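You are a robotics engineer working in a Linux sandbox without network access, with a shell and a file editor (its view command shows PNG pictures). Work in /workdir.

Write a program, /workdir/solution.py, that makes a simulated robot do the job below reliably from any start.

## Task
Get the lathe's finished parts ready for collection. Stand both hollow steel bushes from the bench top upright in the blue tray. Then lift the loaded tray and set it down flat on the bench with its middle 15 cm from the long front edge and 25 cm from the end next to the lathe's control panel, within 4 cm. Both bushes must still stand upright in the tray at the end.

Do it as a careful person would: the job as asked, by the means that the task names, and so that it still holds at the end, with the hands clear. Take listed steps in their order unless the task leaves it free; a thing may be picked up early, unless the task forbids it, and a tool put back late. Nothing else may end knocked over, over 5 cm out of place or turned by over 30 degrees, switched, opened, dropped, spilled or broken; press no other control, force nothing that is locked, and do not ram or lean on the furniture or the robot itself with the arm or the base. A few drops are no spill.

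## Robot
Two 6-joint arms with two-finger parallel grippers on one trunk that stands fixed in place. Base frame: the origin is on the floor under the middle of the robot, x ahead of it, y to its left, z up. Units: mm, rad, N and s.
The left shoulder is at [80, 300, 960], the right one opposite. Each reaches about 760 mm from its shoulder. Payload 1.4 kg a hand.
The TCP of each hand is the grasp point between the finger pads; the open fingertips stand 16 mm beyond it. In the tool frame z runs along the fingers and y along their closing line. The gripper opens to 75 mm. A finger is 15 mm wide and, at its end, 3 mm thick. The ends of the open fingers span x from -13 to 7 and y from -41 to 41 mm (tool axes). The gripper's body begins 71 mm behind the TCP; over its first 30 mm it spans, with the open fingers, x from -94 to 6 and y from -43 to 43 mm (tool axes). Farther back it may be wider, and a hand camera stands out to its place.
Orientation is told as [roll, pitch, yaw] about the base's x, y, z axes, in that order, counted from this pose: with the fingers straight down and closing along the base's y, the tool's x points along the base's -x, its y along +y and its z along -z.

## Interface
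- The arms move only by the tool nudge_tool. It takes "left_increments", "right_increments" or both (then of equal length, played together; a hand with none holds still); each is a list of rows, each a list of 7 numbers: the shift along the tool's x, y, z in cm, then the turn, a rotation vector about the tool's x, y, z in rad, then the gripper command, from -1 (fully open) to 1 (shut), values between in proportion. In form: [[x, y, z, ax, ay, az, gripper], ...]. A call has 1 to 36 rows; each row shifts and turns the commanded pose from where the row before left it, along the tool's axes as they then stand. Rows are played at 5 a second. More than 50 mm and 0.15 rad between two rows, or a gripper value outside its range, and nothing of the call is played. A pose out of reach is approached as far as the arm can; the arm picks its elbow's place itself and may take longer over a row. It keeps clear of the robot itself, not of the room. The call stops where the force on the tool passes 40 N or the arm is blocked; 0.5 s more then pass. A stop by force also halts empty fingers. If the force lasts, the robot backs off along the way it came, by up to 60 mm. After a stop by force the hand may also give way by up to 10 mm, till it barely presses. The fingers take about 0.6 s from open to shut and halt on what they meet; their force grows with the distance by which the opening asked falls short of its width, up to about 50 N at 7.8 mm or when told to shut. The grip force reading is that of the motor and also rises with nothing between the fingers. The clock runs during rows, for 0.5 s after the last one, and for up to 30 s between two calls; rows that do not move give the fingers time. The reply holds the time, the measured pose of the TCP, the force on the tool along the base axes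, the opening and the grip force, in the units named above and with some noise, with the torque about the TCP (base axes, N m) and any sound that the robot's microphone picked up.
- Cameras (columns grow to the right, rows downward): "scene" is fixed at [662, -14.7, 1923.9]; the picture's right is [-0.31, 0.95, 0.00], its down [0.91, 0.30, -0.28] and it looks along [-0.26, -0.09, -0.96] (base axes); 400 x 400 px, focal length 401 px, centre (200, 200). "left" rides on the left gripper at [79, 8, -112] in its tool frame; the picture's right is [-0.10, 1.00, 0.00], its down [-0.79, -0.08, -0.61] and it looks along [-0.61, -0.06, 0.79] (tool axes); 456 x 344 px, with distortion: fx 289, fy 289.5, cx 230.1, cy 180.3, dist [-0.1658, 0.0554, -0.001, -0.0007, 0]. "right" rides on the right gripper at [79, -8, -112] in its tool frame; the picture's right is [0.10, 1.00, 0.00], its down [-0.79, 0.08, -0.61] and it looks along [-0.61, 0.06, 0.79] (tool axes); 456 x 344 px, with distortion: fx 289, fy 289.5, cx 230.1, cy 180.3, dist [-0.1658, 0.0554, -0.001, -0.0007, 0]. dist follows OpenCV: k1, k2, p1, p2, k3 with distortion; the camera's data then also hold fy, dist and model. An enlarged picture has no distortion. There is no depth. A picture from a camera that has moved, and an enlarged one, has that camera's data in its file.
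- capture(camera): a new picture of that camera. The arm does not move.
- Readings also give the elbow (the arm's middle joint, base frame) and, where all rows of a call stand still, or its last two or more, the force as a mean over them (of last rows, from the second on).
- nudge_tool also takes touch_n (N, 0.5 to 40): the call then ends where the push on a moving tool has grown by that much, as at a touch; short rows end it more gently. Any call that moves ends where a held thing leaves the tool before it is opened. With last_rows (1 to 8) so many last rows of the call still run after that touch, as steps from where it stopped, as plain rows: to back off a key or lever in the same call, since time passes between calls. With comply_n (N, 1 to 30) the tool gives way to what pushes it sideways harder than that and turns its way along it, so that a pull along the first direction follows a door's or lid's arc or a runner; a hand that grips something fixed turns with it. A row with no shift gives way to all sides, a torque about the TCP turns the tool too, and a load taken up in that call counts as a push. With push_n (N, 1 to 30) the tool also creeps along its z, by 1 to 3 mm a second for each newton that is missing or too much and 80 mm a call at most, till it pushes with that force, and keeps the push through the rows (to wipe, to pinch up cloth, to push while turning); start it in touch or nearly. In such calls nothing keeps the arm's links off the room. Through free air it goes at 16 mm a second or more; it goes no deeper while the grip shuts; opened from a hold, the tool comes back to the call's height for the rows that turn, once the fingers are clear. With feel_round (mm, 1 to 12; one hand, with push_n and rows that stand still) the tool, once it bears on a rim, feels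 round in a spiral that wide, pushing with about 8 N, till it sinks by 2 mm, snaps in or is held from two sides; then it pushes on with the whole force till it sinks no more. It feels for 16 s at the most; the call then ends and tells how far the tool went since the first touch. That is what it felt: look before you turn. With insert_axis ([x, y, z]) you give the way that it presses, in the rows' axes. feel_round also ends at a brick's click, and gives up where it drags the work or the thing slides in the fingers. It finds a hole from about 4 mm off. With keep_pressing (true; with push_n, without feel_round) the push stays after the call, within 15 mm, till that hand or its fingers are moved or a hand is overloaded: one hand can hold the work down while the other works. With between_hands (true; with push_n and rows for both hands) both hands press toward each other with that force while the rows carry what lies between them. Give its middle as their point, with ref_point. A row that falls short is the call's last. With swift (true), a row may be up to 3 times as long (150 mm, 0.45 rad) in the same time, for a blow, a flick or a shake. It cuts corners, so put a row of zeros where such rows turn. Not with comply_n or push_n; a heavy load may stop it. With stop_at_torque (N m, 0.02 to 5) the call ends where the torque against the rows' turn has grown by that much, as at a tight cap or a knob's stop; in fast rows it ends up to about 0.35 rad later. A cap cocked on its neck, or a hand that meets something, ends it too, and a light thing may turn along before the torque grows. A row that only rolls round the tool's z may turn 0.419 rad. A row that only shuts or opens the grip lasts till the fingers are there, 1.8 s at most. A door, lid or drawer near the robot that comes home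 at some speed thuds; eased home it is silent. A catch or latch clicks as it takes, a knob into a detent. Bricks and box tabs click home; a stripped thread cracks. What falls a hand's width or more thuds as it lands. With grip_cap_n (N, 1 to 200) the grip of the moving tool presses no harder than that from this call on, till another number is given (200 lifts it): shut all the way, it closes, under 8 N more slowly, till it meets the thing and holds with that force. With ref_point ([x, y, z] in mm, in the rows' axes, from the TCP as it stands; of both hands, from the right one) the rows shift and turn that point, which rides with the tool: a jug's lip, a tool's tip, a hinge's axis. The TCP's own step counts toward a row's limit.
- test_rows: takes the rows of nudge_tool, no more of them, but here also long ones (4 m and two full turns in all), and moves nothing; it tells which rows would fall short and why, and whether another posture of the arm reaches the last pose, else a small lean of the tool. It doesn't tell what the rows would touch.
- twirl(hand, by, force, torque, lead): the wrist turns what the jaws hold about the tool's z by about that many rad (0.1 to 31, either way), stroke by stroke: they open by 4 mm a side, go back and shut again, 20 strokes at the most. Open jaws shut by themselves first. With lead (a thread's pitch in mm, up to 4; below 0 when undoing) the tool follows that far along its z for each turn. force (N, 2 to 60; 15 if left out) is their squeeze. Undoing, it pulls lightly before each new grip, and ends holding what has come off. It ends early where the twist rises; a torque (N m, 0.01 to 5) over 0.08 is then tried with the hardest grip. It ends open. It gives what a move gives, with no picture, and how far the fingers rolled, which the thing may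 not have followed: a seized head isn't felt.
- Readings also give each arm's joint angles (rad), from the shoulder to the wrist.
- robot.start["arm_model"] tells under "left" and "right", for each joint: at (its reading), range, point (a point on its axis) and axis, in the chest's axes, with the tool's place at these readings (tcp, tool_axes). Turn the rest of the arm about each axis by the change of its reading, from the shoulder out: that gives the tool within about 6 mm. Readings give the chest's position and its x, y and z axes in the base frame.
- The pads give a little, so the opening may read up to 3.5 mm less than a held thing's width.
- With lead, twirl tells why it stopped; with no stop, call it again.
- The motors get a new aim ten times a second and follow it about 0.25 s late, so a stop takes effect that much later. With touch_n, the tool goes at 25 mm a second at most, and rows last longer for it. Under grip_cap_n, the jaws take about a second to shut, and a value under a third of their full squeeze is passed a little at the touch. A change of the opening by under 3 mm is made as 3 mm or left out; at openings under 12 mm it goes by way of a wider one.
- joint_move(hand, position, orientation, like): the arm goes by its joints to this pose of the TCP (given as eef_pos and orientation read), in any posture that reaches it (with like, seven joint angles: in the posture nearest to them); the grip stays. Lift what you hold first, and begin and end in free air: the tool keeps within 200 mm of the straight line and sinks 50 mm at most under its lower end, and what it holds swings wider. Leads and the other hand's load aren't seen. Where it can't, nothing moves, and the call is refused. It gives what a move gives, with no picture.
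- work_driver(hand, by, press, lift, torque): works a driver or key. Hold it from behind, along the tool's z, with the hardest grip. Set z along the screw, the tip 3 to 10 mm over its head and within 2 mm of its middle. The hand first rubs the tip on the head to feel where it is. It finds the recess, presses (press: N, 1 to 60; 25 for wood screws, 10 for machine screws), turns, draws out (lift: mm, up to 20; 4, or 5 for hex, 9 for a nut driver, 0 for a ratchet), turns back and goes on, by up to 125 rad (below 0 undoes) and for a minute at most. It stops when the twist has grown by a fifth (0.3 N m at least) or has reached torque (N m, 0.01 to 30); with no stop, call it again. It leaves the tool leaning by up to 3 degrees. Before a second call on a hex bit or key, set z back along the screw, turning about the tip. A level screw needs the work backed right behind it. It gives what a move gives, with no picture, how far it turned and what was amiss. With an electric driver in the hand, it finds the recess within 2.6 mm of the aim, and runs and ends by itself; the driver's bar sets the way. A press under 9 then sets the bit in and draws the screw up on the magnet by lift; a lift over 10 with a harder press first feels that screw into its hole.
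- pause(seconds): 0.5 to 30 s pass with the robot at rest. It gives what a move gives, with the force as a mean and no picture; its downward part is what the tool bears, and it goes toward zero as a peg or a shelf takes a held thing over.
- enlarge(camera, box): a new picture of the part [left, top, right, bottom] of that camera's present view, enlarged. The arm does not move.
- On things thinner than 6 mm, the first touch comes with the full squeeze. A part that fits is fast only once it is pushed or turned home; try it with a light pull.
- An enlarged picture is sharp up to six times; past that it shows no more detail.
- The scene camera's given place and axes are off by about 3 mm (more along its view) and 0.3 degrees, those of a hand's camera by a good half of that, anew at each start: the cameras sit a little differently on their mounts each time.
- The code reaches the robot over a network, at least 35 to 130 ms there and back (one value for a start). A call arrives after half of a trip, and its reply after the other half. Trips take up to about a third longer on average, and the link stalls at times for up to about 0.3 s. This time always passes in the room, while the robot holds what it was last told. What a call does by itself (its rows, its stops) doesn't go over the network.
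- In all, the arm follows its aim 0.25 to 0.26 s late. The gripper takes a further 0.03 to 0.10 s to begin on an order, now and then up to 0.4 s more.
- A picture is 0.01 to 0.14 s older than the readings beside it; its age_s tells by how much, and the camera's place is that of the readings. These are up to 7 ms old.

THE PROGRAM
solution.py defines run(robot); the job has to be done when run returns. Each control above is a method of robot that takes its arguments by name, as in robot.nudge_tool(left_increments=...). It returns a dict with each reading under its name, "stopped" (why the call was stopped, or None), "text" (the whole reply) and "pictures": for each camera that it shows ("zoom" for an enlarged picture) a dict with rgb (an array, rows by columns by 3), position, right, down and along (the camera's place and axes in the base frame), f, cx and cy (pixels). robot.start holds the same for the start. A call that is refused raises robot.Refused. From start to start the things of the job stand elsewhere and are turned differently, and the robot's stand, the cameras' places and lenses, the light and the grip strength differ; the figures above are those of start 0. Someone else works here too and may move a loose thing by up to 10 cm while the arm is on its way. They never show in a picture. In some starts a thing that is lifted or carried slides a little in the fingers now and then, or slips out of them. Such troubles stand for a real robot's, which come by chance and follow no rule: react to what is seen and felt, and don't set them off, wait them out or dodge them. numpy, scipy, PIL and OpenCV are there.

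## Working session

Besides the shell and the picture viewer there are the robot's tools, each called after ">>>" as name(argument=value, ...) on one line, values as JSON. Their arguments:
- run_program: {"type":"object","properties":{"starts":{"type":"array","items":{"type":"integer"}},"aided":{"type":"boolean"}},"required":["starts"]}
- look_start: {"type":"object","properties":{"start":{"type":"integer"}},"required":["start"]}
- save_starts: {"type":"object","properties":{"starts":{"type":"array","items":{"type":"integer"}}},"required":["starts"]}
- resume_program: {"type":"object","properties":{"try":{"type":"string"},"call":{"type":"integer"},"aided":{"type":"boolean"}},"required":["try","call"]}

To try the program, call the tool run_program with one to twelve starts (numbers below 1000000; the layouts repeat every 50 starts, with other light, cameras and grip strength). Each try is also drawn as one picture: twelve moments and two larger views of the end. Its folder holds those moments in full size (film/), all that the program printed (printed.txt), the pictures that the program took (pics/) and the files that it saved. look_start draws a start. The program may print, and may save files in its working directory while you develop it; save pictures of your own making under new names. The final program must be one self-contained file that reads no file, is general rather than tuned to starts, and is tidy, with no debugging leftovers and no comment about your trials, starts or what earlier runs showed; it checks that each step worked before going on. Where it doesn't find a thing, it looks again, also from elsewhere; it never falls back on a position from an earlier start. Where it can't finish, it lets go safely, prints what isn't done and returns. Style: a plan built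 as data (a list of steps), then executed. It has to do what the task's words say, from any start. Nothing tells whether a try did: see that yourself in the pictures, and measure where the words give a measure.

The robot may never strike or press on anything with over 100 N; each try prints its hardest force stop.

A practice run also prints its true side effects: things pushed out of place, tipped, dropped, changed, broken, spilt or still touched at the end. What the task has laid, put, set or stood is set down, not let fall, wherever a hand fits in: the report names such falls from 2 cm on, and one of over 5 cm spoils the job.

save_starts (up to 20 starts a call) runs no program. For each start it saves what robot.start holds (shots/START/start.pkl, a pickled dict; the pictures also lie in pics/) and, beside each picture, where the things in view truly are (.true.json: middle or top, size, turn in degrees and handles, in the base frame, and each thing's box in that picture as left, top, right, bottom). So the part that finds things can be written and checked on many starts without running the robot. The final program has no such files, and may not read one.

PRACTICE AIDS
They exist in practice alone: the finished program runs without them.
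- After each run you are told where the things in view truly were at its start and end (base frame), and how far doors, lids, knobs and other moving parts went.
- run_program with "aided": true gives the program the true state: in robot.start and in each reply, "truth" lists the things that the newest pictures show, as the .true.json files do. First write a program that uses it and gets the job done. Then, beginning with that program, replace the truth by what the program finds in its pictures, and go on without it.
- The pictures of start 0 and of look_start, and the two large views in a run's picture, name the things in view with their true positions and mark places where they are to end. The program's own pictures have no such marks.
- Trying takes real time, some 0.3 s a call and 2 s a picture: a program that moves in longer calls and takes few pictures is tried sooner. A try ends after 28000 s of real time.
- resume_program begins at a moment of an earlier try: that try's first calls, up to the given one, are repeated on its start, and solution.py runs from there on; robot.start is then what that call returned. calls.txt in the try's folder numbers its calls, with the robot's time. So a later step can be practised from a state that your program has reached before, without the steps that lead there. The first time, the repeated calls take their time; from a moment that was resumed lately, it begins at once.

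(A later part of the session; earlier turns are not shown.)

```bash
cd /workdir && cat src/c_scene.py src/d_arm.py
```

```text
# ---------------------------------------------------------------- seeing the tray and the bench

TRAY_HALF, TRAY_HEIGHT, TRAY_FLOOR, TRAY_WALL = np.array([125.0, 85.0]), 28.0, 4.0, 3.0
LABEL_HALF = 50.0
MAP_STEP, MAP_ORIGIN, MAP_SHAPE = 2.5, np.array([150.0, -750.0]), (420, 680)


def map_points(z):
    cells = np.moveaxis(np.indices(MAP_SHAPE), 0, -1)
    return np.dstack([MAP_ORIGIN + cells * MAP_STEP, np.full(MAP_SHAPE, z)])


def map_values(layer, points):
    return sample(layer, ((points[..., :2] - MAP_ORIGIN) / MAP_STEP)[..., ::-1])


def plan_view(view, image, z):
    """An image laid out on the level plane at height z, rows along x; NaN where nothing is seen."""
    points = map_points(z)
    pixels = project(view, points)
    pixels[(points - view["position"]) @ view["along"] < 50] = -9
    return sample(image, pixels)


def blueness(rgb):
    image = cv2.GaussianBlur(rgb.astype(np.float32), (0, 0), 0.7)
    return (image[..., 2] - image[..., :2].mean(-1)) / (image.mean(-1) + 20)


def spot_tray(view):
    """Rough middle, heading and match of the tray-sized blue patch on the bench."""
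    blue = plan_view(view, blueness(view["rgb"]), BENCH_Z + TRAY_HEIGHT / 2)[::2, ::2]
    near = np.hypot(*np.moveaxis(map_points(0)[::2, ::2, :2] - [500, 0], -1, 0)) < 450
    blue = np.nan_to_num(np.clip((blue - np.nanmedian(blue[near]) - 0.15) / 0.2, 0, 1))
    offsets = grid(*[np.arange(-36, 37) * 2 * MAP_STEP] * 2)
    best = (-1.0, None, None)
    for yaw in np.arange(0, np.pi, np.pi / 36):
        beyond = (np.abs(offsets @ turn(UP * yaw)[:2, :2]) - TRAY_HALF).max(1).reshape(73, 73)
        inside, around = beyond < -3, (beyond > 8) & (beyond < 28)
        match = cv2.filter2D(blue, -1, inside / inside.sum() - around / around.sum(), borderType=cv2.BORDER_CONSTANT)
        cell = np.unravel_index(np.argmax(match * near), match.shape)
        if match[cell] > best[0]:
            best = (match[cell], np.append(MAP_ORIGIN + np.array(cell) * 2 * MAP_STEP, BENCH_Z), yaw)
    return best[1], best[2], best[0]


def tray_outline(eye):
    """Points and tangents, in the tray's own frame, of its outline as seen from eye."""
    points, tangents = [], []
    for k in range(4):
        out, along = heading(k * np.pi / 2), heading((k + 1) * np.pi / 2)
        half, length = TRAY_HALF[k % 2], TRAY_HALF[1 - k % 2]
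        outside = eye @ out > half
        for s in np.arange(14 - length, length - 13, 4.0):
            if not (outside and k % 2 and abs(s) < LABEL_HALF):
                points.append(out * half + along * s + UP * (1.0 if outside else TRAY_HEIGHT))
                tangents.append(along)
    return np.array(points), np.array(tangents)


def fit_tray(view, middle, axes, spread, pivot=None):
    """Middle, axes and seen share of the tray near a guess.

    spread tells how far the guess may be off: level shift, height, turn and tilt (mm, rad) about the pivot.
    """
    blue = np.clip(blueness(view["rgb"]), -0.1, 0.6)
    if "hidden" in view:
        blue[view["hidden"]] = np.nan
    sigma = np.array(spread, float)[[0, 0, 1, 3, 3, 2]]
    scale = view["f"] / np.linalg.norm(view["position"] - middle)
    pivot = middle if pivot is None else pivot

    def posed(x):
        twist = turn(x[3:] * sigma[3:])
        return pivot + twist @ (middle - pivot) + x[:3] * sigma[:3], twist @ axes

    x, share = np.zeros(6), 0.0
    for reach in (45, 25, 12, 6, 4):
        p, R = posed(x)
        points, tangents = tray_outline((view["position"] - p) @ R)
        pixels = project(view, p + points @ R.T)
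        normals = (project(view, p + (points + tangents) @ R.T) - pixels) @ [[0, 1], [-1, 0]]
        normals /= np.linalg.norm(normals, axis=1, keepdims=True) + 1e-9
        offsets = np.linspace(-reach * scale - 4, reach * scale + 4, 161)
        profiles = sample(blue, pixels[:, None] + offsets[:, None] * normals[:, None])
        blur = max(1.0, reach * scale / 12) / (offsets[1] - offsets[0])
        falls = -ndimage.gaussian_filter1d(profiles, blur, axis=1, order=1, truncate=2.5) * blur * 2.5
        picks = np.argmax(np.nan_to_num(falls) * (1 - 0.5 * (offsets / offsets[-1]) ** 2), 1)
        good = np.nan_to_num(falls[np.arange(len(picks)), picks]) > 0.1
        if good.sum() < 15:
            return middle, axes, 0.0
        targets = pixels + offsets[picks, None] * normals

        def misses(x):
            p, R = posed(x)
            return ((project(view, p + points[good] @ R.T) - targets[good]) * normals[good]).sum(1) / scale

        def cost(x):
            miss = misses(x) / max(reach / 6, 0.8)
            return np.append(0.4 * np.sign(miss) * np.sqrt(np.log1p(miss ** 2)), x)

        x = least_squares(cost, x, max_nfev=25).x
        share = (np.abs(misses(x)) < 2.5).sum() / len(points)
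    return (*posed(x), share)


def peaks(layer, least):
    """Points of the bench at which a map has a peak above least, the highest first."""
    cells = np.argwhere((layer == ndimage.maximum_filter(layer, 21)) & (layer > least))
    return map_points(BENCH_Z)[tuple(cells[np.argsort(-layer[tuple(cells.T)])].T)]


def spot_standing(view):
    """The places that look most like a standing bush in a wide picture."""
    field = edge_field(view, 0.6 if "hidden" not in view else 1.5)
    middles = map_points(BENCH_Z + BUSH_HEIGHT / 2 + 1)
    match = np.zeros(MAP_SHAPE, np.float32)
    for i, j in grid(np.arange(40, 320, 40), np.arange(80, 520, 40)):
        tile = np.s_[i:i + 40, j:j + 40]
        points, tangents = Bush(middles[i + 20, j + 20]).edges(view["position"])
        match[tile] = edge_match(view, field, middles[tile][:, :, None] + points[::2], tangents[::2])
    return peaks(match, 0.05)


def spot_new(view, earlier):
    """The places of bush-sized blots that an earlier picture of the fixed camera does not show."""
    image = view["rgb"].astype(np.float32)
    blot, change = (np.abs(image - other).sum(2) for other in (cv2.medianBlur(view["rgb"], 31), earlier["rgb"]))
    size = cv2.GaussianBlur(np.minimum(blot, change), (0, 0), view["f"] / 100)
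    return peaks(np.nan_to_num(plan_view(view, size - np.median(size), BENCH_Z + 25)), 6)


def bench_likeness(view, sure):
    """Plan view of how closely the colour matches that of the bench top round the point sure."""
    logs = np.log(cv2.GaussianBlur(view["rgb"].astype(np.float32), (0, 0), 1.0) + 8)
    tone = np.dstack([(logs[..., 2] - logs[..., 1]) / 0.09, (logs[..., 0] - logs[..., 1]) / 0.09, logs[..., 1] / 0.55])
    if "hidden" in view:
        tone[view["hidden"]] = np.nan
    tone = plan_view(view, tone, BENCH_Z)
    near = tone[(np.linalg.norm(map_points(0)[..., :2] - sure[:2], axis=-1) < 160) & np.isfinite(tone).all(-1)]
    if len(near) < 200:
        return np.full(MAP_SHAPE, np.nan, np.float32)
    usual = np.median(near, 0)
    for _ in range(5):
        usual = np.average(near, 0, np.exp(-2 * ((near - usual) ** 2).sum(1)) + 1e-9)
    return np.exp(-((tone - usual) ** 2).sum(-1)).astype(np.float32)


def bench_edge(likeness, angles, allowed):
    """Straight border of the bench: its outward heading, a point on it and the length that is seen.

    allowed tells for an array of points whether the border may pass there.
    """
    smooth = cv2.GaussianBlur(likeness, (0, 0), 1.0)
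    falls = -np.nan_to_num(np.dstack(np.gradient(smooth)))
    points = map_points(BENCH_Z)
    keep = (np.linalg.norm(falls, axis=-1) > 0.04) & allowed(points)
    points, falls = points[keep], falls[keep]
    best = (0.0, np.zeros(3), 0.0)
    for angle in angles if len(points) else ():
        out = heading(angle)
        beyond = np.nan_to_num(map_values(smooth, points[None] + out * np.array([15, 35, 60])[:, None, None]))
        square = np.clip(falls @ out[:2] / np.linalg.norm(falls, axis=1), 0, 1) ** 8
        weights = falls @ out[:2] * square * (1 - beyond.max(0)) * MAP_STEP
        offsets = points @ out
        bins = np.round(offsets - offsets.min()).astype(int)
        lengths = np.convolve(np.bincount(bins, weights), np.cos(np.linspace(-1.4, 1.4, 23)))
        if lengths.max() > best[2]:
            on = np.abs(bins + 11 - np.argmax(lengths)) < 9
            best = (angle, np.average(points[on], 0, weights[on] + 1e-9), lengths.max())
    return best


# ---------------------------------------------------------------- moving and looking with an arm

FULL_OPENING, FINGER_TIP, CLEAR_Z = 75.0, 16.0, 985.0


class Trouble(Exception):
    """A step cannot go on as it was begun."""


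def finger_points(opening, side):
    """Points on the edges of one finger, in the tool frame."""
    points = []
    for z in np.linspace(FINGER_TIP, -64, 11):
        back, thick = np.interp(z, [-58, FINGER_TIP], [-72, -6]), np.interp(z, [-58, 0, FINGER_TIP], [25, 7, 3])
        points += [[x, side * (opening / 2 + y), z] for x in (7, back) for y in (0, thick)]
    return np.array(points)


def hide_gripper(view, p, R, opening):
    """Mark the pixels of a hand's picture that its own gripper covers."""
    hidden = np.zeros(view["rgb"].shape[:2], np.uint8)
    body = grid((8, -94), (-66, 0, 66), (-66, -76))
    for part in (finger_points(opening, 1), finger_points(opening, -1), body):
        cv2.fillConvexPoly(hidden, cv2.convexHull(project(view, p + part @ R.T).astype(np.int32)), 1)
    view["hidden"] = ndimage.distance_transform_edt(1 - hidden) < view["f"] / 70


def zoom_box(view, point, radius):
    """Box of a camera's view that holds a ball of this radius round the point."""
    size = np.array(view["rgb"].shape[1::-1])
    half = size / size[1] * view["f"] * radius / np.linalg.norm(view["position"] - point)
    half = np.clip(half, size / 12, size / 2).astype(int)
    middle = np.clip(project(view, point), half, size - half).astype(int)
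    return [*(middle - half).tolist(), *(middle + half).tolist()]


def carried(view, old, new):
    """A picture whose camera has been moved along with a frame from the pose old to new."""
    R = new[1] @ old[1].T
    return {**view, "position": new[0] + R @ (view["position"] - old[0]),
            **{axis: R @ view[axis] for axis in ("right", "down", "along")}}


class SceneCamera:
    def __init__(self, robot):
        self.robot = robot

    def look(self, point=None, radius=None):
        """A picture, whole or enlarged round a point."""
        if point is None:
            return self.robot.capture(camera="scene")["pictures"]["scene"]
        box = zoom_box(self.robot.start["pictures"]["scene"], point, radius)
        return self.robot.enlarge(camera="scene", box=box)["pictures"]["zoom"]


class Arm:
    """One arm. Its poses are those of the true hand: the readings as corrected by what its camera has seen."""

    def __init__(self, robot, hand):
        self.robot, self.hand, self.reading = robot, hand, robot.start
        self.command = self.aim = self.read()
        self.camera = carried(robot.start["pictures"][hand], self.command, (np.zeros(3), np.eye(3)))
        self.shift, self.twist, self.trim = np.zeros(3), np.zeros(3), np.zeros((2, 3))
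        self.opening, self.taken_at, self.parked, self.in_step = FULL_OPENING, None, False, False

    @property
    def width(self):
        return self.reading[self.hand + "_grip_width"]

    def read(self):
        angles = self.reading[self.hand + "_orientation"]
        return np.array(self.reading[self.hand + "_eef_pos"]), Rotation.from_euler("xyz", angles).as_matrix() @ TOOL_DOWN

    def corrected(self, p, R, sign):
        plane = turn(UP * bearing(self.hand, p)[0])
        return p + sign * plane @ self.shift, turn(sign * plane @ self.twist) @ R

    def pose(self):
        return self.corrected(*self.read(), 1)

    def joints(self, p, R):
        return inverse(self.hand, *self.corrected(p, R, -1))

    def learn(self, seen, known, twist):
        """Correct the readings by a thing that was seen at one place, and twisted, and is known at another.

        Returns where the thing is after that, as the correction has its limits.
        """
        p = self.pose()[0]
        plane, back = turn(UP * bearing(self.hand, p)[0]), turn(-twist)
        wanted = self.shift + plane.T @ (known + back @ (p - seen) - p)
        self.shift = np.clip(wanted, -30, 30)
        self.twist = plane.T @ Rotation.from_matrix(back @ turn(plane @ self.twist)).as_rotvec()
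        note("  learn", self.hand, self.shift, np.degrees(self.twist))  #DBG
        return known + plane @ (self.shift - wanted)

    def look(self, point=None, radius=None):
        """A picture of the hand's camera, whole or enlarged round a point."""
        if point is None:
            view = self.robot.capture(camera=self.hand)["pictures"][self.hand]
        else:
            box = zoom_box(carried(self.camera, (np.zeros(3), np.eye(3)), self.pose()), point, radius)
            view = self.robot.enlarge(camera=self.hand, box=box)["pictures"]["zoom"]
        view = carried(view, self.read(), self.pose())
        hide_gripper(view, *self.pose(), self.width)
        return view

    def play(self, poses):
        """Command the poses, one a row."""
        self.parked = False
        for first in range(0, len(poses), 36):
            rows, before = [], self.command
            for p, R in poses[first:first + 36]:
                step = self.command[1].T @ (p - self.command[0]) / 10
                rows.append([*step.tolist(), *turn_between(self.command[1], R).tolist(), 1 - 2 * self.opening / FULL_OPENING])
                self.command = p, R
            try:
                self.reading = self.robot.nudge_tool(**{self.hand + "_increments": rows})
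            except self.robot.Refused as refusal:
                self.command = before
                raise Trouble(f"a move was refused: {refusal}") from refusal
            if self.reading["stopped"] or "out of reach" in self.reading["text"]:
                note("  STOP", self.reading["stopped"], len(rows), "pos", self.read()[0], "cmd", self.command[0], "F", self.reading[self.hand + "_contact_force"], "q", self.reading[self.hand + "_joint angles"], inverse(self.hand, *self.command))  #DBG
                self.command, self.aim, self.trim, self.in_step = self.read(), self.pose(), np.zeros((2, 3)), False
                raise Trouble(self.reading["stopped"] or "a pose was out of reach")

    def grip(self, opening):
        self.opening = float(min(opening, FULL_OPENING))
        self.play([self.command])
        note("  grip", opening, self.width, self.reading[self.hand + "_gripper_force"])  #DBG

    def trimmed(self, p, R):
        """The command for a pose, with as much of the trim for friction and load as stays in reach."""
        p, R = self.corrected(p, R, -1)
        for share in np.arange(0, 1.01, 0.1):
            trim = self.trim * [[1 - share, 1 - share, 1], [1, 1, 1]]
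            for part in (1, 0.5, 0) if share > 0.95 else (1,):
                if inverse(self.hand, p + part * trim[0], turn(part * trim[1]) @ R) is not None:
                    self.trim = part * trim
                    return p + self.trim[0], turn(self.trim[1]) @ R
        raise Trouble("a pose is out of reach")

    def eased(self, start, end, angle):
        """Steps from one command to the next in which no joint turns by more than this; many near full stretch."""
        q = [inverse(self.hand, *pose) for pose in (start, end)]
        if q[0] is None or q[1] is None:
            return [end]
        count = int(np.abs(q[1] - q[0]).max() / angle) + 1
        return [forward(self.hand, angles) for angles in np.linspace(*q, count + 1)[1:]]

    def line(self, p, R=None, step=25.0):
        """Move straight to a pose, by at most step a row."""
        R = self.aim[1] if R is None else R
        self.trim = self.trim @ turn(UP * (bearing(self.hand, p)[0] - bearing(self.hand, self.aim[0])[0])).T
        end = self.trimmed(p, R)
        self.aim = p, R
        poses = between(self.command, end, step_count(self.command, end, step, min(step / 200, 0.14)))
        self.play([pose for pair in zip([self.command] + poses, poses) for pose in self.eased(*pair, step / 170)])
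        note("  line", self.hand, p, "miss", self.miss()[0], np.degrees(self.miss()[1]), "trim", self.trim[0], np.degrees(self.trim[1]), "q3 %.2f" % self.reading[self.hand + "_joint angles"][3])  #DBG

    def miss(self):
        """The shift and the turn that the hand lacks of its aim."""
        p, R = self.pose()
        return np.array([self.aim[0] - p, Rotation.from_matrix(self.aim[1] @ R.T).as_rotvec()])

    def settle(self, tolerance, along=(1, 1, 1), turning=False, tries=3):
        """Trim the command till the soft joints have really brought the hand to its aim."""
        for _ in range(tries):
            miss = self.miss() * [along, [turning] * 3]
            if np.linalg.norm(miss * [[1], [100]]) < tolerance:
                break
            self.trim = np.clip(self.trim + miss, [[-40], [-0.25]], [[45], [0.25]])
            self.line(*self.aim, step=10)

    def travel(self, way, step, turning=False):
        """Carry a load from pose to pose, keeping to their heights."""
        for p, R in way:
            self.line(p, R, step)
            self.settle(5, UP, turning)

    def commanded_joints(self):
        q = inverse(self.hand, *self.command)
        read = np.delete(self.reading[self.hand + "_joint angles"], 2)
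        return np.clip(read, JOINT_MIN + 0.02, JOINT_MAX - 0.02) if q is None else q

    def swing(self, q):
        """Move through free air to these joint angles, every joint evenly."""
        self.aim, self.trim = self.corrected(*forward(self.hand, q), 1), np.zeros((2, 3))
        for count in range(1, 100):
            poses = [forward(self.hand, angles) for angles in np.linspace(self.commanded_joints(), q, count + 1)[1:]]
            if all(step_count(a, b, 45, 0.14) == 1 for a, b in zip([self.command] + poses, poses)):
                break
        self.play(poses)
        note("  sweep", self.hand, self.aim[0], "miss", self.miss()[0], "q", q)  #DBG

    def sweep(self, p, R):
        q = self.joints(p, R)
        if q is None:
            raise Trouble("a pose is out of reach")
        self.swing(q)

    def look_along(self, point, yaw):
        """Bring the hand low over a point of the bench, with its camera looking along the heading yaw."""
        poses = [(np.append(point[:2], 965), tool_frame(yaw, lean)) for lean in np.radians(np.arange(10, 51, 5))]
        self.sweep(*min(poses, key=lambda pose: strain(self.joints(*pose)) + 9 * pose[1][2, 2]))

    def park(self):
        """Go up and aside, out of the scene camera's view of the bench."""
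        if self.parked:
            return
        self.shift, self.twist = np.zeros(3), np.zeros(3)
        q = self.commanded_joints()
        if forward(self.hand, q)[0][2] < CLEAR_Z - 10:
            while forward(self.hand, q)[0][2] < CLEAR_Z:
                q[1] -= 0.01
            self.swing(q)
        angle = np.radians(65) * SIDE[self.hand]
        self.sweep(arm_root(self.hand) + 270 * heading(angle) + 60 * UP, tool_frame(angle, 0.3))
        if not self.in_step:
            p, R = self.command
            angles = Rotation.from_matrix(R @ TOOL_DOWN).as_euler("xyz")
            with suppress(self.robot.Refused):
                self.reading = self.robot.joint_move(hand=self.hand, position=p.tolist(), orientation=angles.tolist(),
                                                     like=list(self.reading[self.hand + "_joint angles"]))
        self.parked = self.in_step = True
```

```bash
cd /workdir && cat src/e_plan.py
```

```text
# ---------------------------------------------------------------- what is on the bench, and how to get at it

GRIP_HEIGHT, BUSH_OPENING, WALL_OPENING = 29.0, 54.0, 38.0
LOW_LIFT, HIGH_LIFT, TRAY_LIFT = 20.0, 44.0, 36.0
CLUTTER_HEIGHT, EASY_REACH, PRESS = 28.0, 620.0, 14.0

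Hold = namedtuple("Hold", "cost arm offset axes width")  # offset: from the bush's middle to the TCP
Move = namedtuple("Move", "cost bush hold goal axes")
Pull = namedtuple("Pull", "cost arm side offset axes stroke")
Carry = namedtuple("Carry", "cost arm point axes inward end_axes spots loose")


def cheapest(options):
    """The option of least cost; None where none can be done."""
    return min((option for option in options if option and np.isfinite(option.cost)), key=lambda option: option.cost, default=None)


@lru_cache
def hand_shape(hand, opening):
    """Balls, as middles in the tool frame and radii, that stand for the fingers, the gripper's body and its camera."""
    points = np.vstack([finger_points(opening, 1), finger_points(opening, -1), grid((6, -44, -94), (-43, 0, 43), (-71, -101))])
    camera = [[85, 8 * SIDE[hand], -120], [65, 4 * SIDE[hand], -122], [40, 0, -125]]
    return np.vstack([points, camera]), np.append(np.zeros(len(points)), [13, 11, 11])


def strain(q):
    """Cost of a posture: high near full stretch and near the joints' limits."""
    if q is None:
        return np.inf
    beyond = np.maximum([(1.0 - q[2]) / 0.2, (abs(q[3]) - 1.3) / 0.1, (abs(q[5]) - 1.7) / 0.15, (q[2] - 2.4) / 0.15], 0)
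    return (beyond ** 2).sum() + 0.5 * (q[4] - np.pi / 2) ** 2 + 0.2 * q[5] ** 2


def stand_off(p, R):
    """Where a hand begins its approach to a grip at this pose."""
    return p + 25 * UP - 70 * R[:, 2]


def lifting_strain(arm, p, R):
    """Cost of the postures in which a hand comes to a thing at this pose, takes or leaves it and has it lifted."""
    low = strain(arm.joints(p, R))
    if not np.isfinite(low) or arm.joints(stand_off(p, R) + 8 * UP, R) is None:
        return np.inf
    return max(low, strain(arm.joints(p + (HIGH_LIFT + 20) * UP, R)))


def tray_points(middle, axes):
    """Points all over the tray's underside."""
    return middle + grid(np.linspace(-1, 1, 11), np.linspace(-1, 1, 8), [0]) * np.append(TRAY_HALF, 0) @ axes.T


class Bench:
    """The bench and the things on it, as last seen."""

    def __init__(self):
        self.tray, self.tray_axes, self.bushes = None, None, []
        self.front, self.back, self.goal = None, None, None
        self.clutter, self.failed = np.full(MAP_SHAPE, 99.0), []

    def but(self, **changed):
        """The same bench with other things on it."""
        other = copy(self)
        vars(other).update(changed)
        return other

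    def without(self, bush):
        return self.but(bushes=[other for other in self.bushes if other is not bush])

    def in_tray_frame(self, points):
        return (points - self.tray) @ self.tray_axes

    def over_tray(self, point):
        return bool((np.abs(self.in_tray_frame(point)[:2]) < TRAY_HALF).all())

    def ground(self, point):
        """The point on the bench or on the tray's floor under a point."""
        return np.append(point[:2], BENCH_Z + TRAY_FLOOR * self.over_tray(point))

    def loaded(self):
        return [bush for bush in self.bushes if bush.upright and self.over_tray(bush.middle)]

    def place_tray(self, middle, yaw):
        """Note where the tray is now; what stood in it has come along."""
        middle, axes = np.append(middle[:2], BENCH_Z), turn(yaw * UP)
        if self.tray is not None and axes[:, 0] @ self.tray_axes[:, 0] < 0:
            axes = turn((yaw + np.pi) * UP)
        for bush in self.loaded():
            bush.middle = middle + axes @ self.in_tray_frame(bush.middle)
        self.tray, self.tray_axes = middle, axes

    def map_clutter(self, view, likeness):
        """Map the distance to all that lies on the bench besides the tray and the bushes."""
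        points = map_points(BENCH_Z)
        taken = (np.nan_to_num(likeness, nan=1) < 0.3) & ((points - self.front) @ self.back > 20)
        for share in (0, 0.5, 1):
            level = points + (view["position"] - points) * share * BUSH_HEIGHT / (view["position"][2] - BENCH_Z)
            taken &= (np.abs(self.in_tray_frame(level)[..., :2]) > TRAY_HALF + 7).any(-1)
            for bush in self.bushes:
                taken &= np.linalg.norm((level - bush.middle)[..., :2], axis=-1) > (28 if bush.upright else 36)
        self.clutter = ndimage.distance_transform_edt(~ndimage.binary_opening(taken)) * MAP_STEP

    # -- room

    def obstacles(self, points):
        """For each kind of obstacle, its level distances from the points and the height of its top."""
        found = [(np.nan_to_num(map_values(self.clutter, points), nan=99), BENCH_Z + CLUTTER_HEIGHT)]
        if self.tray is not None:
            beyond = np.abs(self.in_tray_frame(points)[..., :2]) - TRAY_HALF
            wall = np.maximum(np.linalg.norm(np.maximum(beyond, 0), axis=-1), -beyond.max(-1) - TRAY_WALL)
            found.append((wall, BENCH_Z + TRAY_HEIGHT))
        for bush in self.bushes:
            radius = BUSH_RADIUS + 1 if bush.upright else 26
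            found.append((np.linalg.norm((points - bush.middle)[..., :2], axis=-1) - radius, bush.middle[2] + BUSH_HEIGHT / 2))
        return found

    def distances(self, points):
        """For each kind of obstacle, its distances from the points."""
        return np.array([np.hypot(np.maximum(gap, 0), np.maximum(points[..., 2] - top, 0)) for gap, top in self.obstacles(points)])

    def gaps(self, points):
        """Distances of points from the nearest obstacle."""
        return self.distances(points).min(0)

    def in_sight(self, eye, points):
        """Which of the points no wall of the tray hides from eye."""
        rays = points[:, None] + (eye - points)[:, None] * np.linspace(0, 1, 60)[:, None] ** 2
        inside = (np.abs(self.in_tray_frame(rays)[..., :2]) < TRAY_HALF).all(-1)
        return ~(np.diff(inside) & (rays[:, 1:, 2] < BENCH_Z + TRAY_HEIGHT)).any(1)

    def crowding(self, arm, p, R, opening):
        """Cost of a pose of a hand by how near it comes to the bench, the things on it and poses that have failed."""
        shape, radii = hand_shape(arm.hand, opening)
        points = p + shape @ R.T
        gaps = np.append((self.distances(points) - radii).min(1), (points[:, 2] - BENCH_Z - radii)[shape[:, 2] < -30].min())
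        cost = ((np.maximum(24 - gaps, 0) / 7) ** 3).sum()
        for hand, place, axes in self.failed:
            cost += 10 * (hand == arm.hand) * np.exp(-((p - place) ** 2).sum() / 900 - ((R - axes) ** 2).sum() / 0.2)
        return cost

    def way(self, arm, start, end, load, lift):
        """Poses that carry a load, given as points in the tool frame, from over one pose to over another.

        The load stays lift above the bench, and higher only where it or the hand has to pass over something.
        """
        shape, radii = hand_shape(arm.hand, 2 * BUSH_RADIUS)
        shape, radii = np.vstack([shape, load]), np.append(radii, np.zeros(len(load)))
        count = step_count(start, end, 50, 0.35)
        poses, heights = [start] + between(start, end, 3 * count), []
        for p, R in poses:
            points = p + shape @ R.T
            floor = np.max([np.where(gap - radii < 14, top + 13, BENCH_Z + lift) for gap, top in self.obstacles(points)], 0)
            heights.append(p[2] + (np.maximum(floor, BENCH_Z + lift) + radii - points[:, 2]).max())
        heights = ndimage.maximum_filter1d(heights, 5, mode="nearest")
        return [(np.append(p[:2], z), R) for (p, R), z in zip(poses[::3], heights[::3])]

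    # -- standing bushes

    def best_hold(self, arm, bush, lean):
        """The best heading at which to take or leave an upright bush."""
        best, offset = None, (GRIP_HEIGHT - BUSH_HEIGHT / 2) * UP
        p = bush.middle + offset
        for yaw in bearing(arm.hand, p)[0] + np.radians(np.arange(-60, 61, 10)):
            R = tool_frame(yaw, lean)
            cost = lifting_strain(arm, p, R)
            if cost < (best.cost if best else np.inf):
                cost += max(self.crowding(arm, p - back * R[:, 2], R, BUSH_OPENING) for back in (0, 20))
                best = cheapest([best, Hold(cost, arm, offset, R, 2 * BUSH_RADIUS)])
        return best

    def best_spot(self, bush, hold, spots):
        """The best move of a bush that is held like this to one of these spots in the tray."""
        rest, moves = self.without(bush), []
        for spot in spots:
            goal = Bush.standing(self.tray + self.tray_axes @ spot)
            leave = rest.best_hold(hold.arm, goal, np.arccos(-hold.axes[2, 2]))
            if leave:
                way = np.linspace(bush.middle, goal.middle, 30)
                blocked = any(np.linalg.norm((way - other.middle)[:, :2], axis=1).min() < 58 for other in rest.bushes)
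                cost = hold.cost + leave.cost + 4 * blocked + np.linalg.norm(way[-1] - way[0]) / 100
                moves.append(Move(cost, bush, hold, goal, leave.axes))
        return cheapest(moves)

    def plan_loading(self, arms, bush, spots):
        """The best arm, lean and heading for taking a standing bush into the tray."""
        moves = []
        for arm, lean in product(arms, np.radians(np.arange(20, 58, 2.5))):
            hold = self.without(bush).best_hold(arm, bush, lean)
            if hold:
                moves.append(self.best_spot(bush, hold._replace(cost=hold.cost + ((lean - 0.6) / 0.3) ** 2), spots))
        return cheapest(moves)

    def way_to_go(self):
        """Map of how far a bush has still to slide, round all that is in the way, to where it is easily gripped."""
        points = map_points(BENCH_Z)[::2, ::2]
        gaps = np.minimum(self.gaps(points), (points - self.front) @ self.back)
        reach = np.min([np.linalg.norm((points - arm_root(hand))[..., :2], axis=-1) for hand in SIDE], 0)
        to_go, toll = np.where((reach < EASY_REACH) & (gaps > 40), 0.0, 3000), (np.maximum(48 - gaps, 0) / 10) ** 3
        for _ in range(80):
            to_go = np.minimum(to_go, ndimage.grey_erosion(to_go, structure=-2 * MAP_STEP * np.hypot(*np.mgrid[-1:2, -1:2])) + toll)
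        return cv2.resize(to_go, MAP_SHAPE[::-1])

    def plan_pull(self, arm, bush, sides=(1, -1)):
        """The best way to lay the shut fingers, turned flat, over a far bush's top and draw it nearer.

        They should hook over its far rim. Where they fall short of that they bear on the wall beside the bore,
        and the stroke is too short to tip it over.
        """
        rest, azimuth, pulls = self.without(bush), bearing(arm.hand, bush.middle)[0], []
        for beyond, side, yaw, lean in product(np.arange(24, -10, -3), sides, (0, 0.12, 0.24), np.radians(np.arange(52, 85, 2))):
            R = tool_frame(azimuth - side * yaw, lean, side * np.pi / 2)
            offset = heading(azimuth) * beyond + UP * (bush.rims()[:, 2].max() - bush.middle[2] + 3) - FINGER_TIP * R[:, 2]
            offset += heading(azimuth + side * np.pi / 2) * np.interp(beyond, (15, 24), (9, 3)) * bush.upright
            cost = max(strain(arm.joints(bush.middle + offset + z * UP, R)) for z in (-PRESS, 14))
            if np.isfinite(cost):
                cost += ((24 - beyond) / 3) ** 2 + ((lean - 1) / 0.15) ** 2 + rest.crowding(arm, bush.middle + offset, R, 0) / 3
                longest = 60 if (beyond > 20 and lean < 1.28) or not bush.upright else np.interp(beyond, (10, 24), (16, 36))
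                pulls.append(Pull(cost, arm, side, offset, R, longest))
        best, to_go = None, rest.way_to_go()
        for pull in sorted(pulls, key=lambda pull: pull.cost)[:12]:
            for angle, length in product(np.radians(np.arange(-50, 51, 10)), pull.stroke * np.array([0.5, 0.75, 1])):
                stroke = -heading(azimuth + angle) * length
                way = np.linspace(rest.ground(bush.middle), rest.ground(bush.middle) + stroke, 7)
                gaps, left = rest.gaps(way), map_values(to_go, way)
                gain = left[0] - (left[2] + left[-1]) / 2
                if gain > length / 8 and gaps.min() >= min(gaps[0] - 1, FLANGE_RADIUS + 6):
                    cost = pull.cost + 3 * angle ** 2 - gain / 3
                    cost += rest.crowding(arm, bush.middle + pull.offset + stroke, pull.axes, 0) / 3
                    best = cheapest([best, pull._replace(cost=cost, stroke=stroke)])
        return best

    # -- lying bushes

    def lying_holds(self, arm, bush):
        """The ways to take a lying bush from above, by its sides or by its ends."""
        rest, floor = self.without(bush), self.ground(bush.middle)[2]
        for quarter, lean, cant in product(range(4), np.radians(np.arange(-40, 51, 10)), (0, 0.22, -0.22)):
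            by_ends = quarter % 2
            width = BUSH_HEIGHT if by_ends else 2 * BUSH_RADIUS
            R = tool_frame(bush.yaw + quarter * np.pi / 2, lean)
            R = turn(bush.axis * cant) @ R
            offset = bush.axis * (0 if by_ends else 6) - 4 * R[:, 2]
            lowest = (bush.middle + offset + finger_points(width + 16, np.sign(-R[2, 1]) or 1) @ R.T)[:, 2].min()
            offset -= R[:, 2] * max(floor + 3 - lowest, 0) / -R[2, 2]
            cost = np.inf if by_ends and cant else lifting_strain(arm, bush.middle + offset, R)
            if np.isfinite(cost):
                cost += rest.crowding(arm, bush.middle + offset, R, width + 16) + 3 * by_ends + 10 * abs(cant)
                yield Hold(cost, arm, offset, R, width)

    def free_places(self, arm, bush):
        """Points of the bench or the tray's floor with room for a bush, near this one and nearer to the arm."""
        points = map_points(BENCH_Z)[::6, ::6].reshape(-1, 3)
        points = points[(points - self.front) @ self.back > 45]
        cost = np.maximum(70 - self.without(bush).gaps(points), 0) ** 2 / 150 + np.linalg.norm(points - bush.middle, axis=1) / 50
        reach = np.linalg.norm((points - arm_root(arm.hand))[:, :2], axis=1)
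        for limit in np.arange(340, 621, 40):
            ring = np.flatnonzero((reach < limit) & (reach > limit - 40))
            if len(ring):
                best = ring[np.argmin(cost[ring])]
                yield cost[best], self.ground(points[best])

    def righting_moves(self, bush, hold, places):
        """The moves that turn a lying bush, held like this, upright or so nearly that it rights itself."""
        upright = bush.frame.T
        for (cost, ground), yaw in product(places, np.radians(np.arange(0, 360, 20))):
            for tilt in [np.zeros(3)] + [heading(k * np.pi / 4) * 0.35 for k in range(8)]:
                twist = turn(tilt + 1e-9) @ turn(yaw * UP) @ upright
                rise = BUSH_HEIGHT / 2 * np.cos(np.linalg.norm(tilt)) + FLANGE_RADIUS * np.sin(np.linalg.norm(tilt))
                yield Move(hold.cost + cost + 4 * tilt.any(), bush, hold, Bush(ground + rise * UP, twist @ bush.axis), twist @ hold.axes)

    def laying_moves(self, bush, hold, places):
        """The moves that lay a lying bush down again where it can be righted: near the arm and across its reach."""
        for (cost, ground), yaw in product(places, np.radians(np.arange(0, 360, 20))):
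            azimuth, reach = bearing(hold.arm.hand, ground)
            cost += hold.cost + 14 + max(reach - 440, 0) / 8 + 10 * abs(np.cos(yaw - azimuth) + 0.2)
            for cant in (0, 0.35, -0.35, 0.7, -0.7) if hold.width == BUSH_HEIGHT else (0,):
                goal = Bush.lying(ground, yaw)
                yield Move(cost + abs(cant), bush, hold, goal, turn(goal.axis * cant) @ turn((yaw - bush.yaw) * UP) @ hold.axes)

    def plan_righting(self, arms, bush):
        """The best move that stands a lying bush up, or that lays it where that can be done."""
        rest, best = self.without(bush), None
        places = {arm: list(self.free_places(arm, bush)) for arm in arms}
        holds = sorted((hold for arm in arms for hold in self.lying_holds(arm, bush)), key=lambda hold: hold.cost)
        for moves in (self.righting_moves, self.laying_moves):
            for hold in holds[:30]:
                if moves == self.righting_moves and (hold.width == BUSH_HEIGHT or hold.axes[:, 2] @ bush.axis > -0.15):
                    continue
                for move in moves(bush, hold, places[hold.arm]):
                    if best and move.cost > best.cost:
                        continue
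                    start = bush.middle + hold.offset, hold.axes
                    end = move.goal.middle + move.axes @ hold.axes.T @ hold.offset, move.axes
                    cost = move.cost + lifting_strain(hold.arm, *end) + np.linalg.norm(turn_between(start[1], end[1]))
                    if cost < (best.cost if best else np.inf):
                        cost += rest.crowding(hold.arm, *end, hold.width + 16)
                        cost += max(lifting_strain(hold.arm, *pose) for pose in between(start, end, 6)) / 4
                        best = cheapest([best, move._replace(cost=cost)])
        return best

    # -- the tray

    def plan_carry(self, arms):
        """The best pinch on a wall for carrying the tray, in the tray's frame, with the spots for the loose bushes.

        The bushes go close to that wall, one on each side of the fingers, where their weight twists the grip least.
        """
        carries = []
        for k in range(4):
            inward, along = -heading(k * np.pi / 2), heading((k + 1) * np.pi / 2)
            half, depth, apart = TRAY_HALF[k % 2], (62, 48)[k % 2], (37, 70)[k % 2]
            spots = [inward * (depth - half) + along * side * apart + TRAY_FLOOR * UP for side in (1, -1)]
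            placed, loose = [], list(self.bushes)
            for bush in self.loaded():
                foot = self.in_tray_frame(bush.foot)
                misses = np.linalg.norm(np.array(spots) - foot, axis=1)
                if misses.min() < 30:
                    placed.append(foot)
                    spots.pop(int(np.argmin(misses)))
                    loose.remove(bush)
            weight = np.sum(placed + spots, 0) / 3
            loaded = self.but(bushes=[Bush.standing(self.tray + self.tray_axes @ foot) for foot in placed + spots])
            for offset, sense, lean, arm in product((0, -20, 20), (1, -1), np.radians(np.arange(5, 51, 5)), arms):
                point = inward * (TRAY_WALL / 2 - half) + along * (weight @ along + offset)
                point[2] = TRAY_FLOOR + 2 + FINGER_TIP * np.cos(lean) + 7 * np.sin(lean)
                axes = tool_frame((k + sense) * np.pi / 2, lean)
                cost = (weight - point) @ inward / 6 + abs(offset) / 3 + ((lean - 0.45) / 0.3) ** 2 + 10 * len(loose)
                cost += lifting_strain(arm, self.tray + self.tray_axes @ point, self.tray_axes @ axes)
                if np.isfinite(cost):
                    cost += loaded.crowding(arm, self.tray + self.tray_axes @ point, self.tray_axes @ axes, WALL_OPENING)
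                    carries.append(Carry(cost, arm, point, axes, inward, None, spots, loose))
        best, bare = None, self.but(tray=None, bushes=[])
        for carry in sorted(carries, key=lambda carry: carry.cost):
            for angle in np.radians(np.arange(-90, 91, 5)) if best is None or carry.cost < best.cost else ():
                end = turn(angle * UP) @ self.tray_axes
                cost = carry.cost + lifting_strain(carry.arm, self.goal + end @ carry.point, end @ carry.axes)
                cost += abs(angle) + np.abs(self.back @ end)[:2] @ TRAY_HALF / 25
                if cost < (best.cost if best else np.inf):
                    cost += np.maximum(15 - bare.gaps(tray_points(self.goal, end)), 0).sum() / 15
                    best = cheapest([best, carry._replace(cost=cost, end_axes=end)])
        if best is None:
            raise Trouble("no hand can carry the tray to its place")
        return best
```

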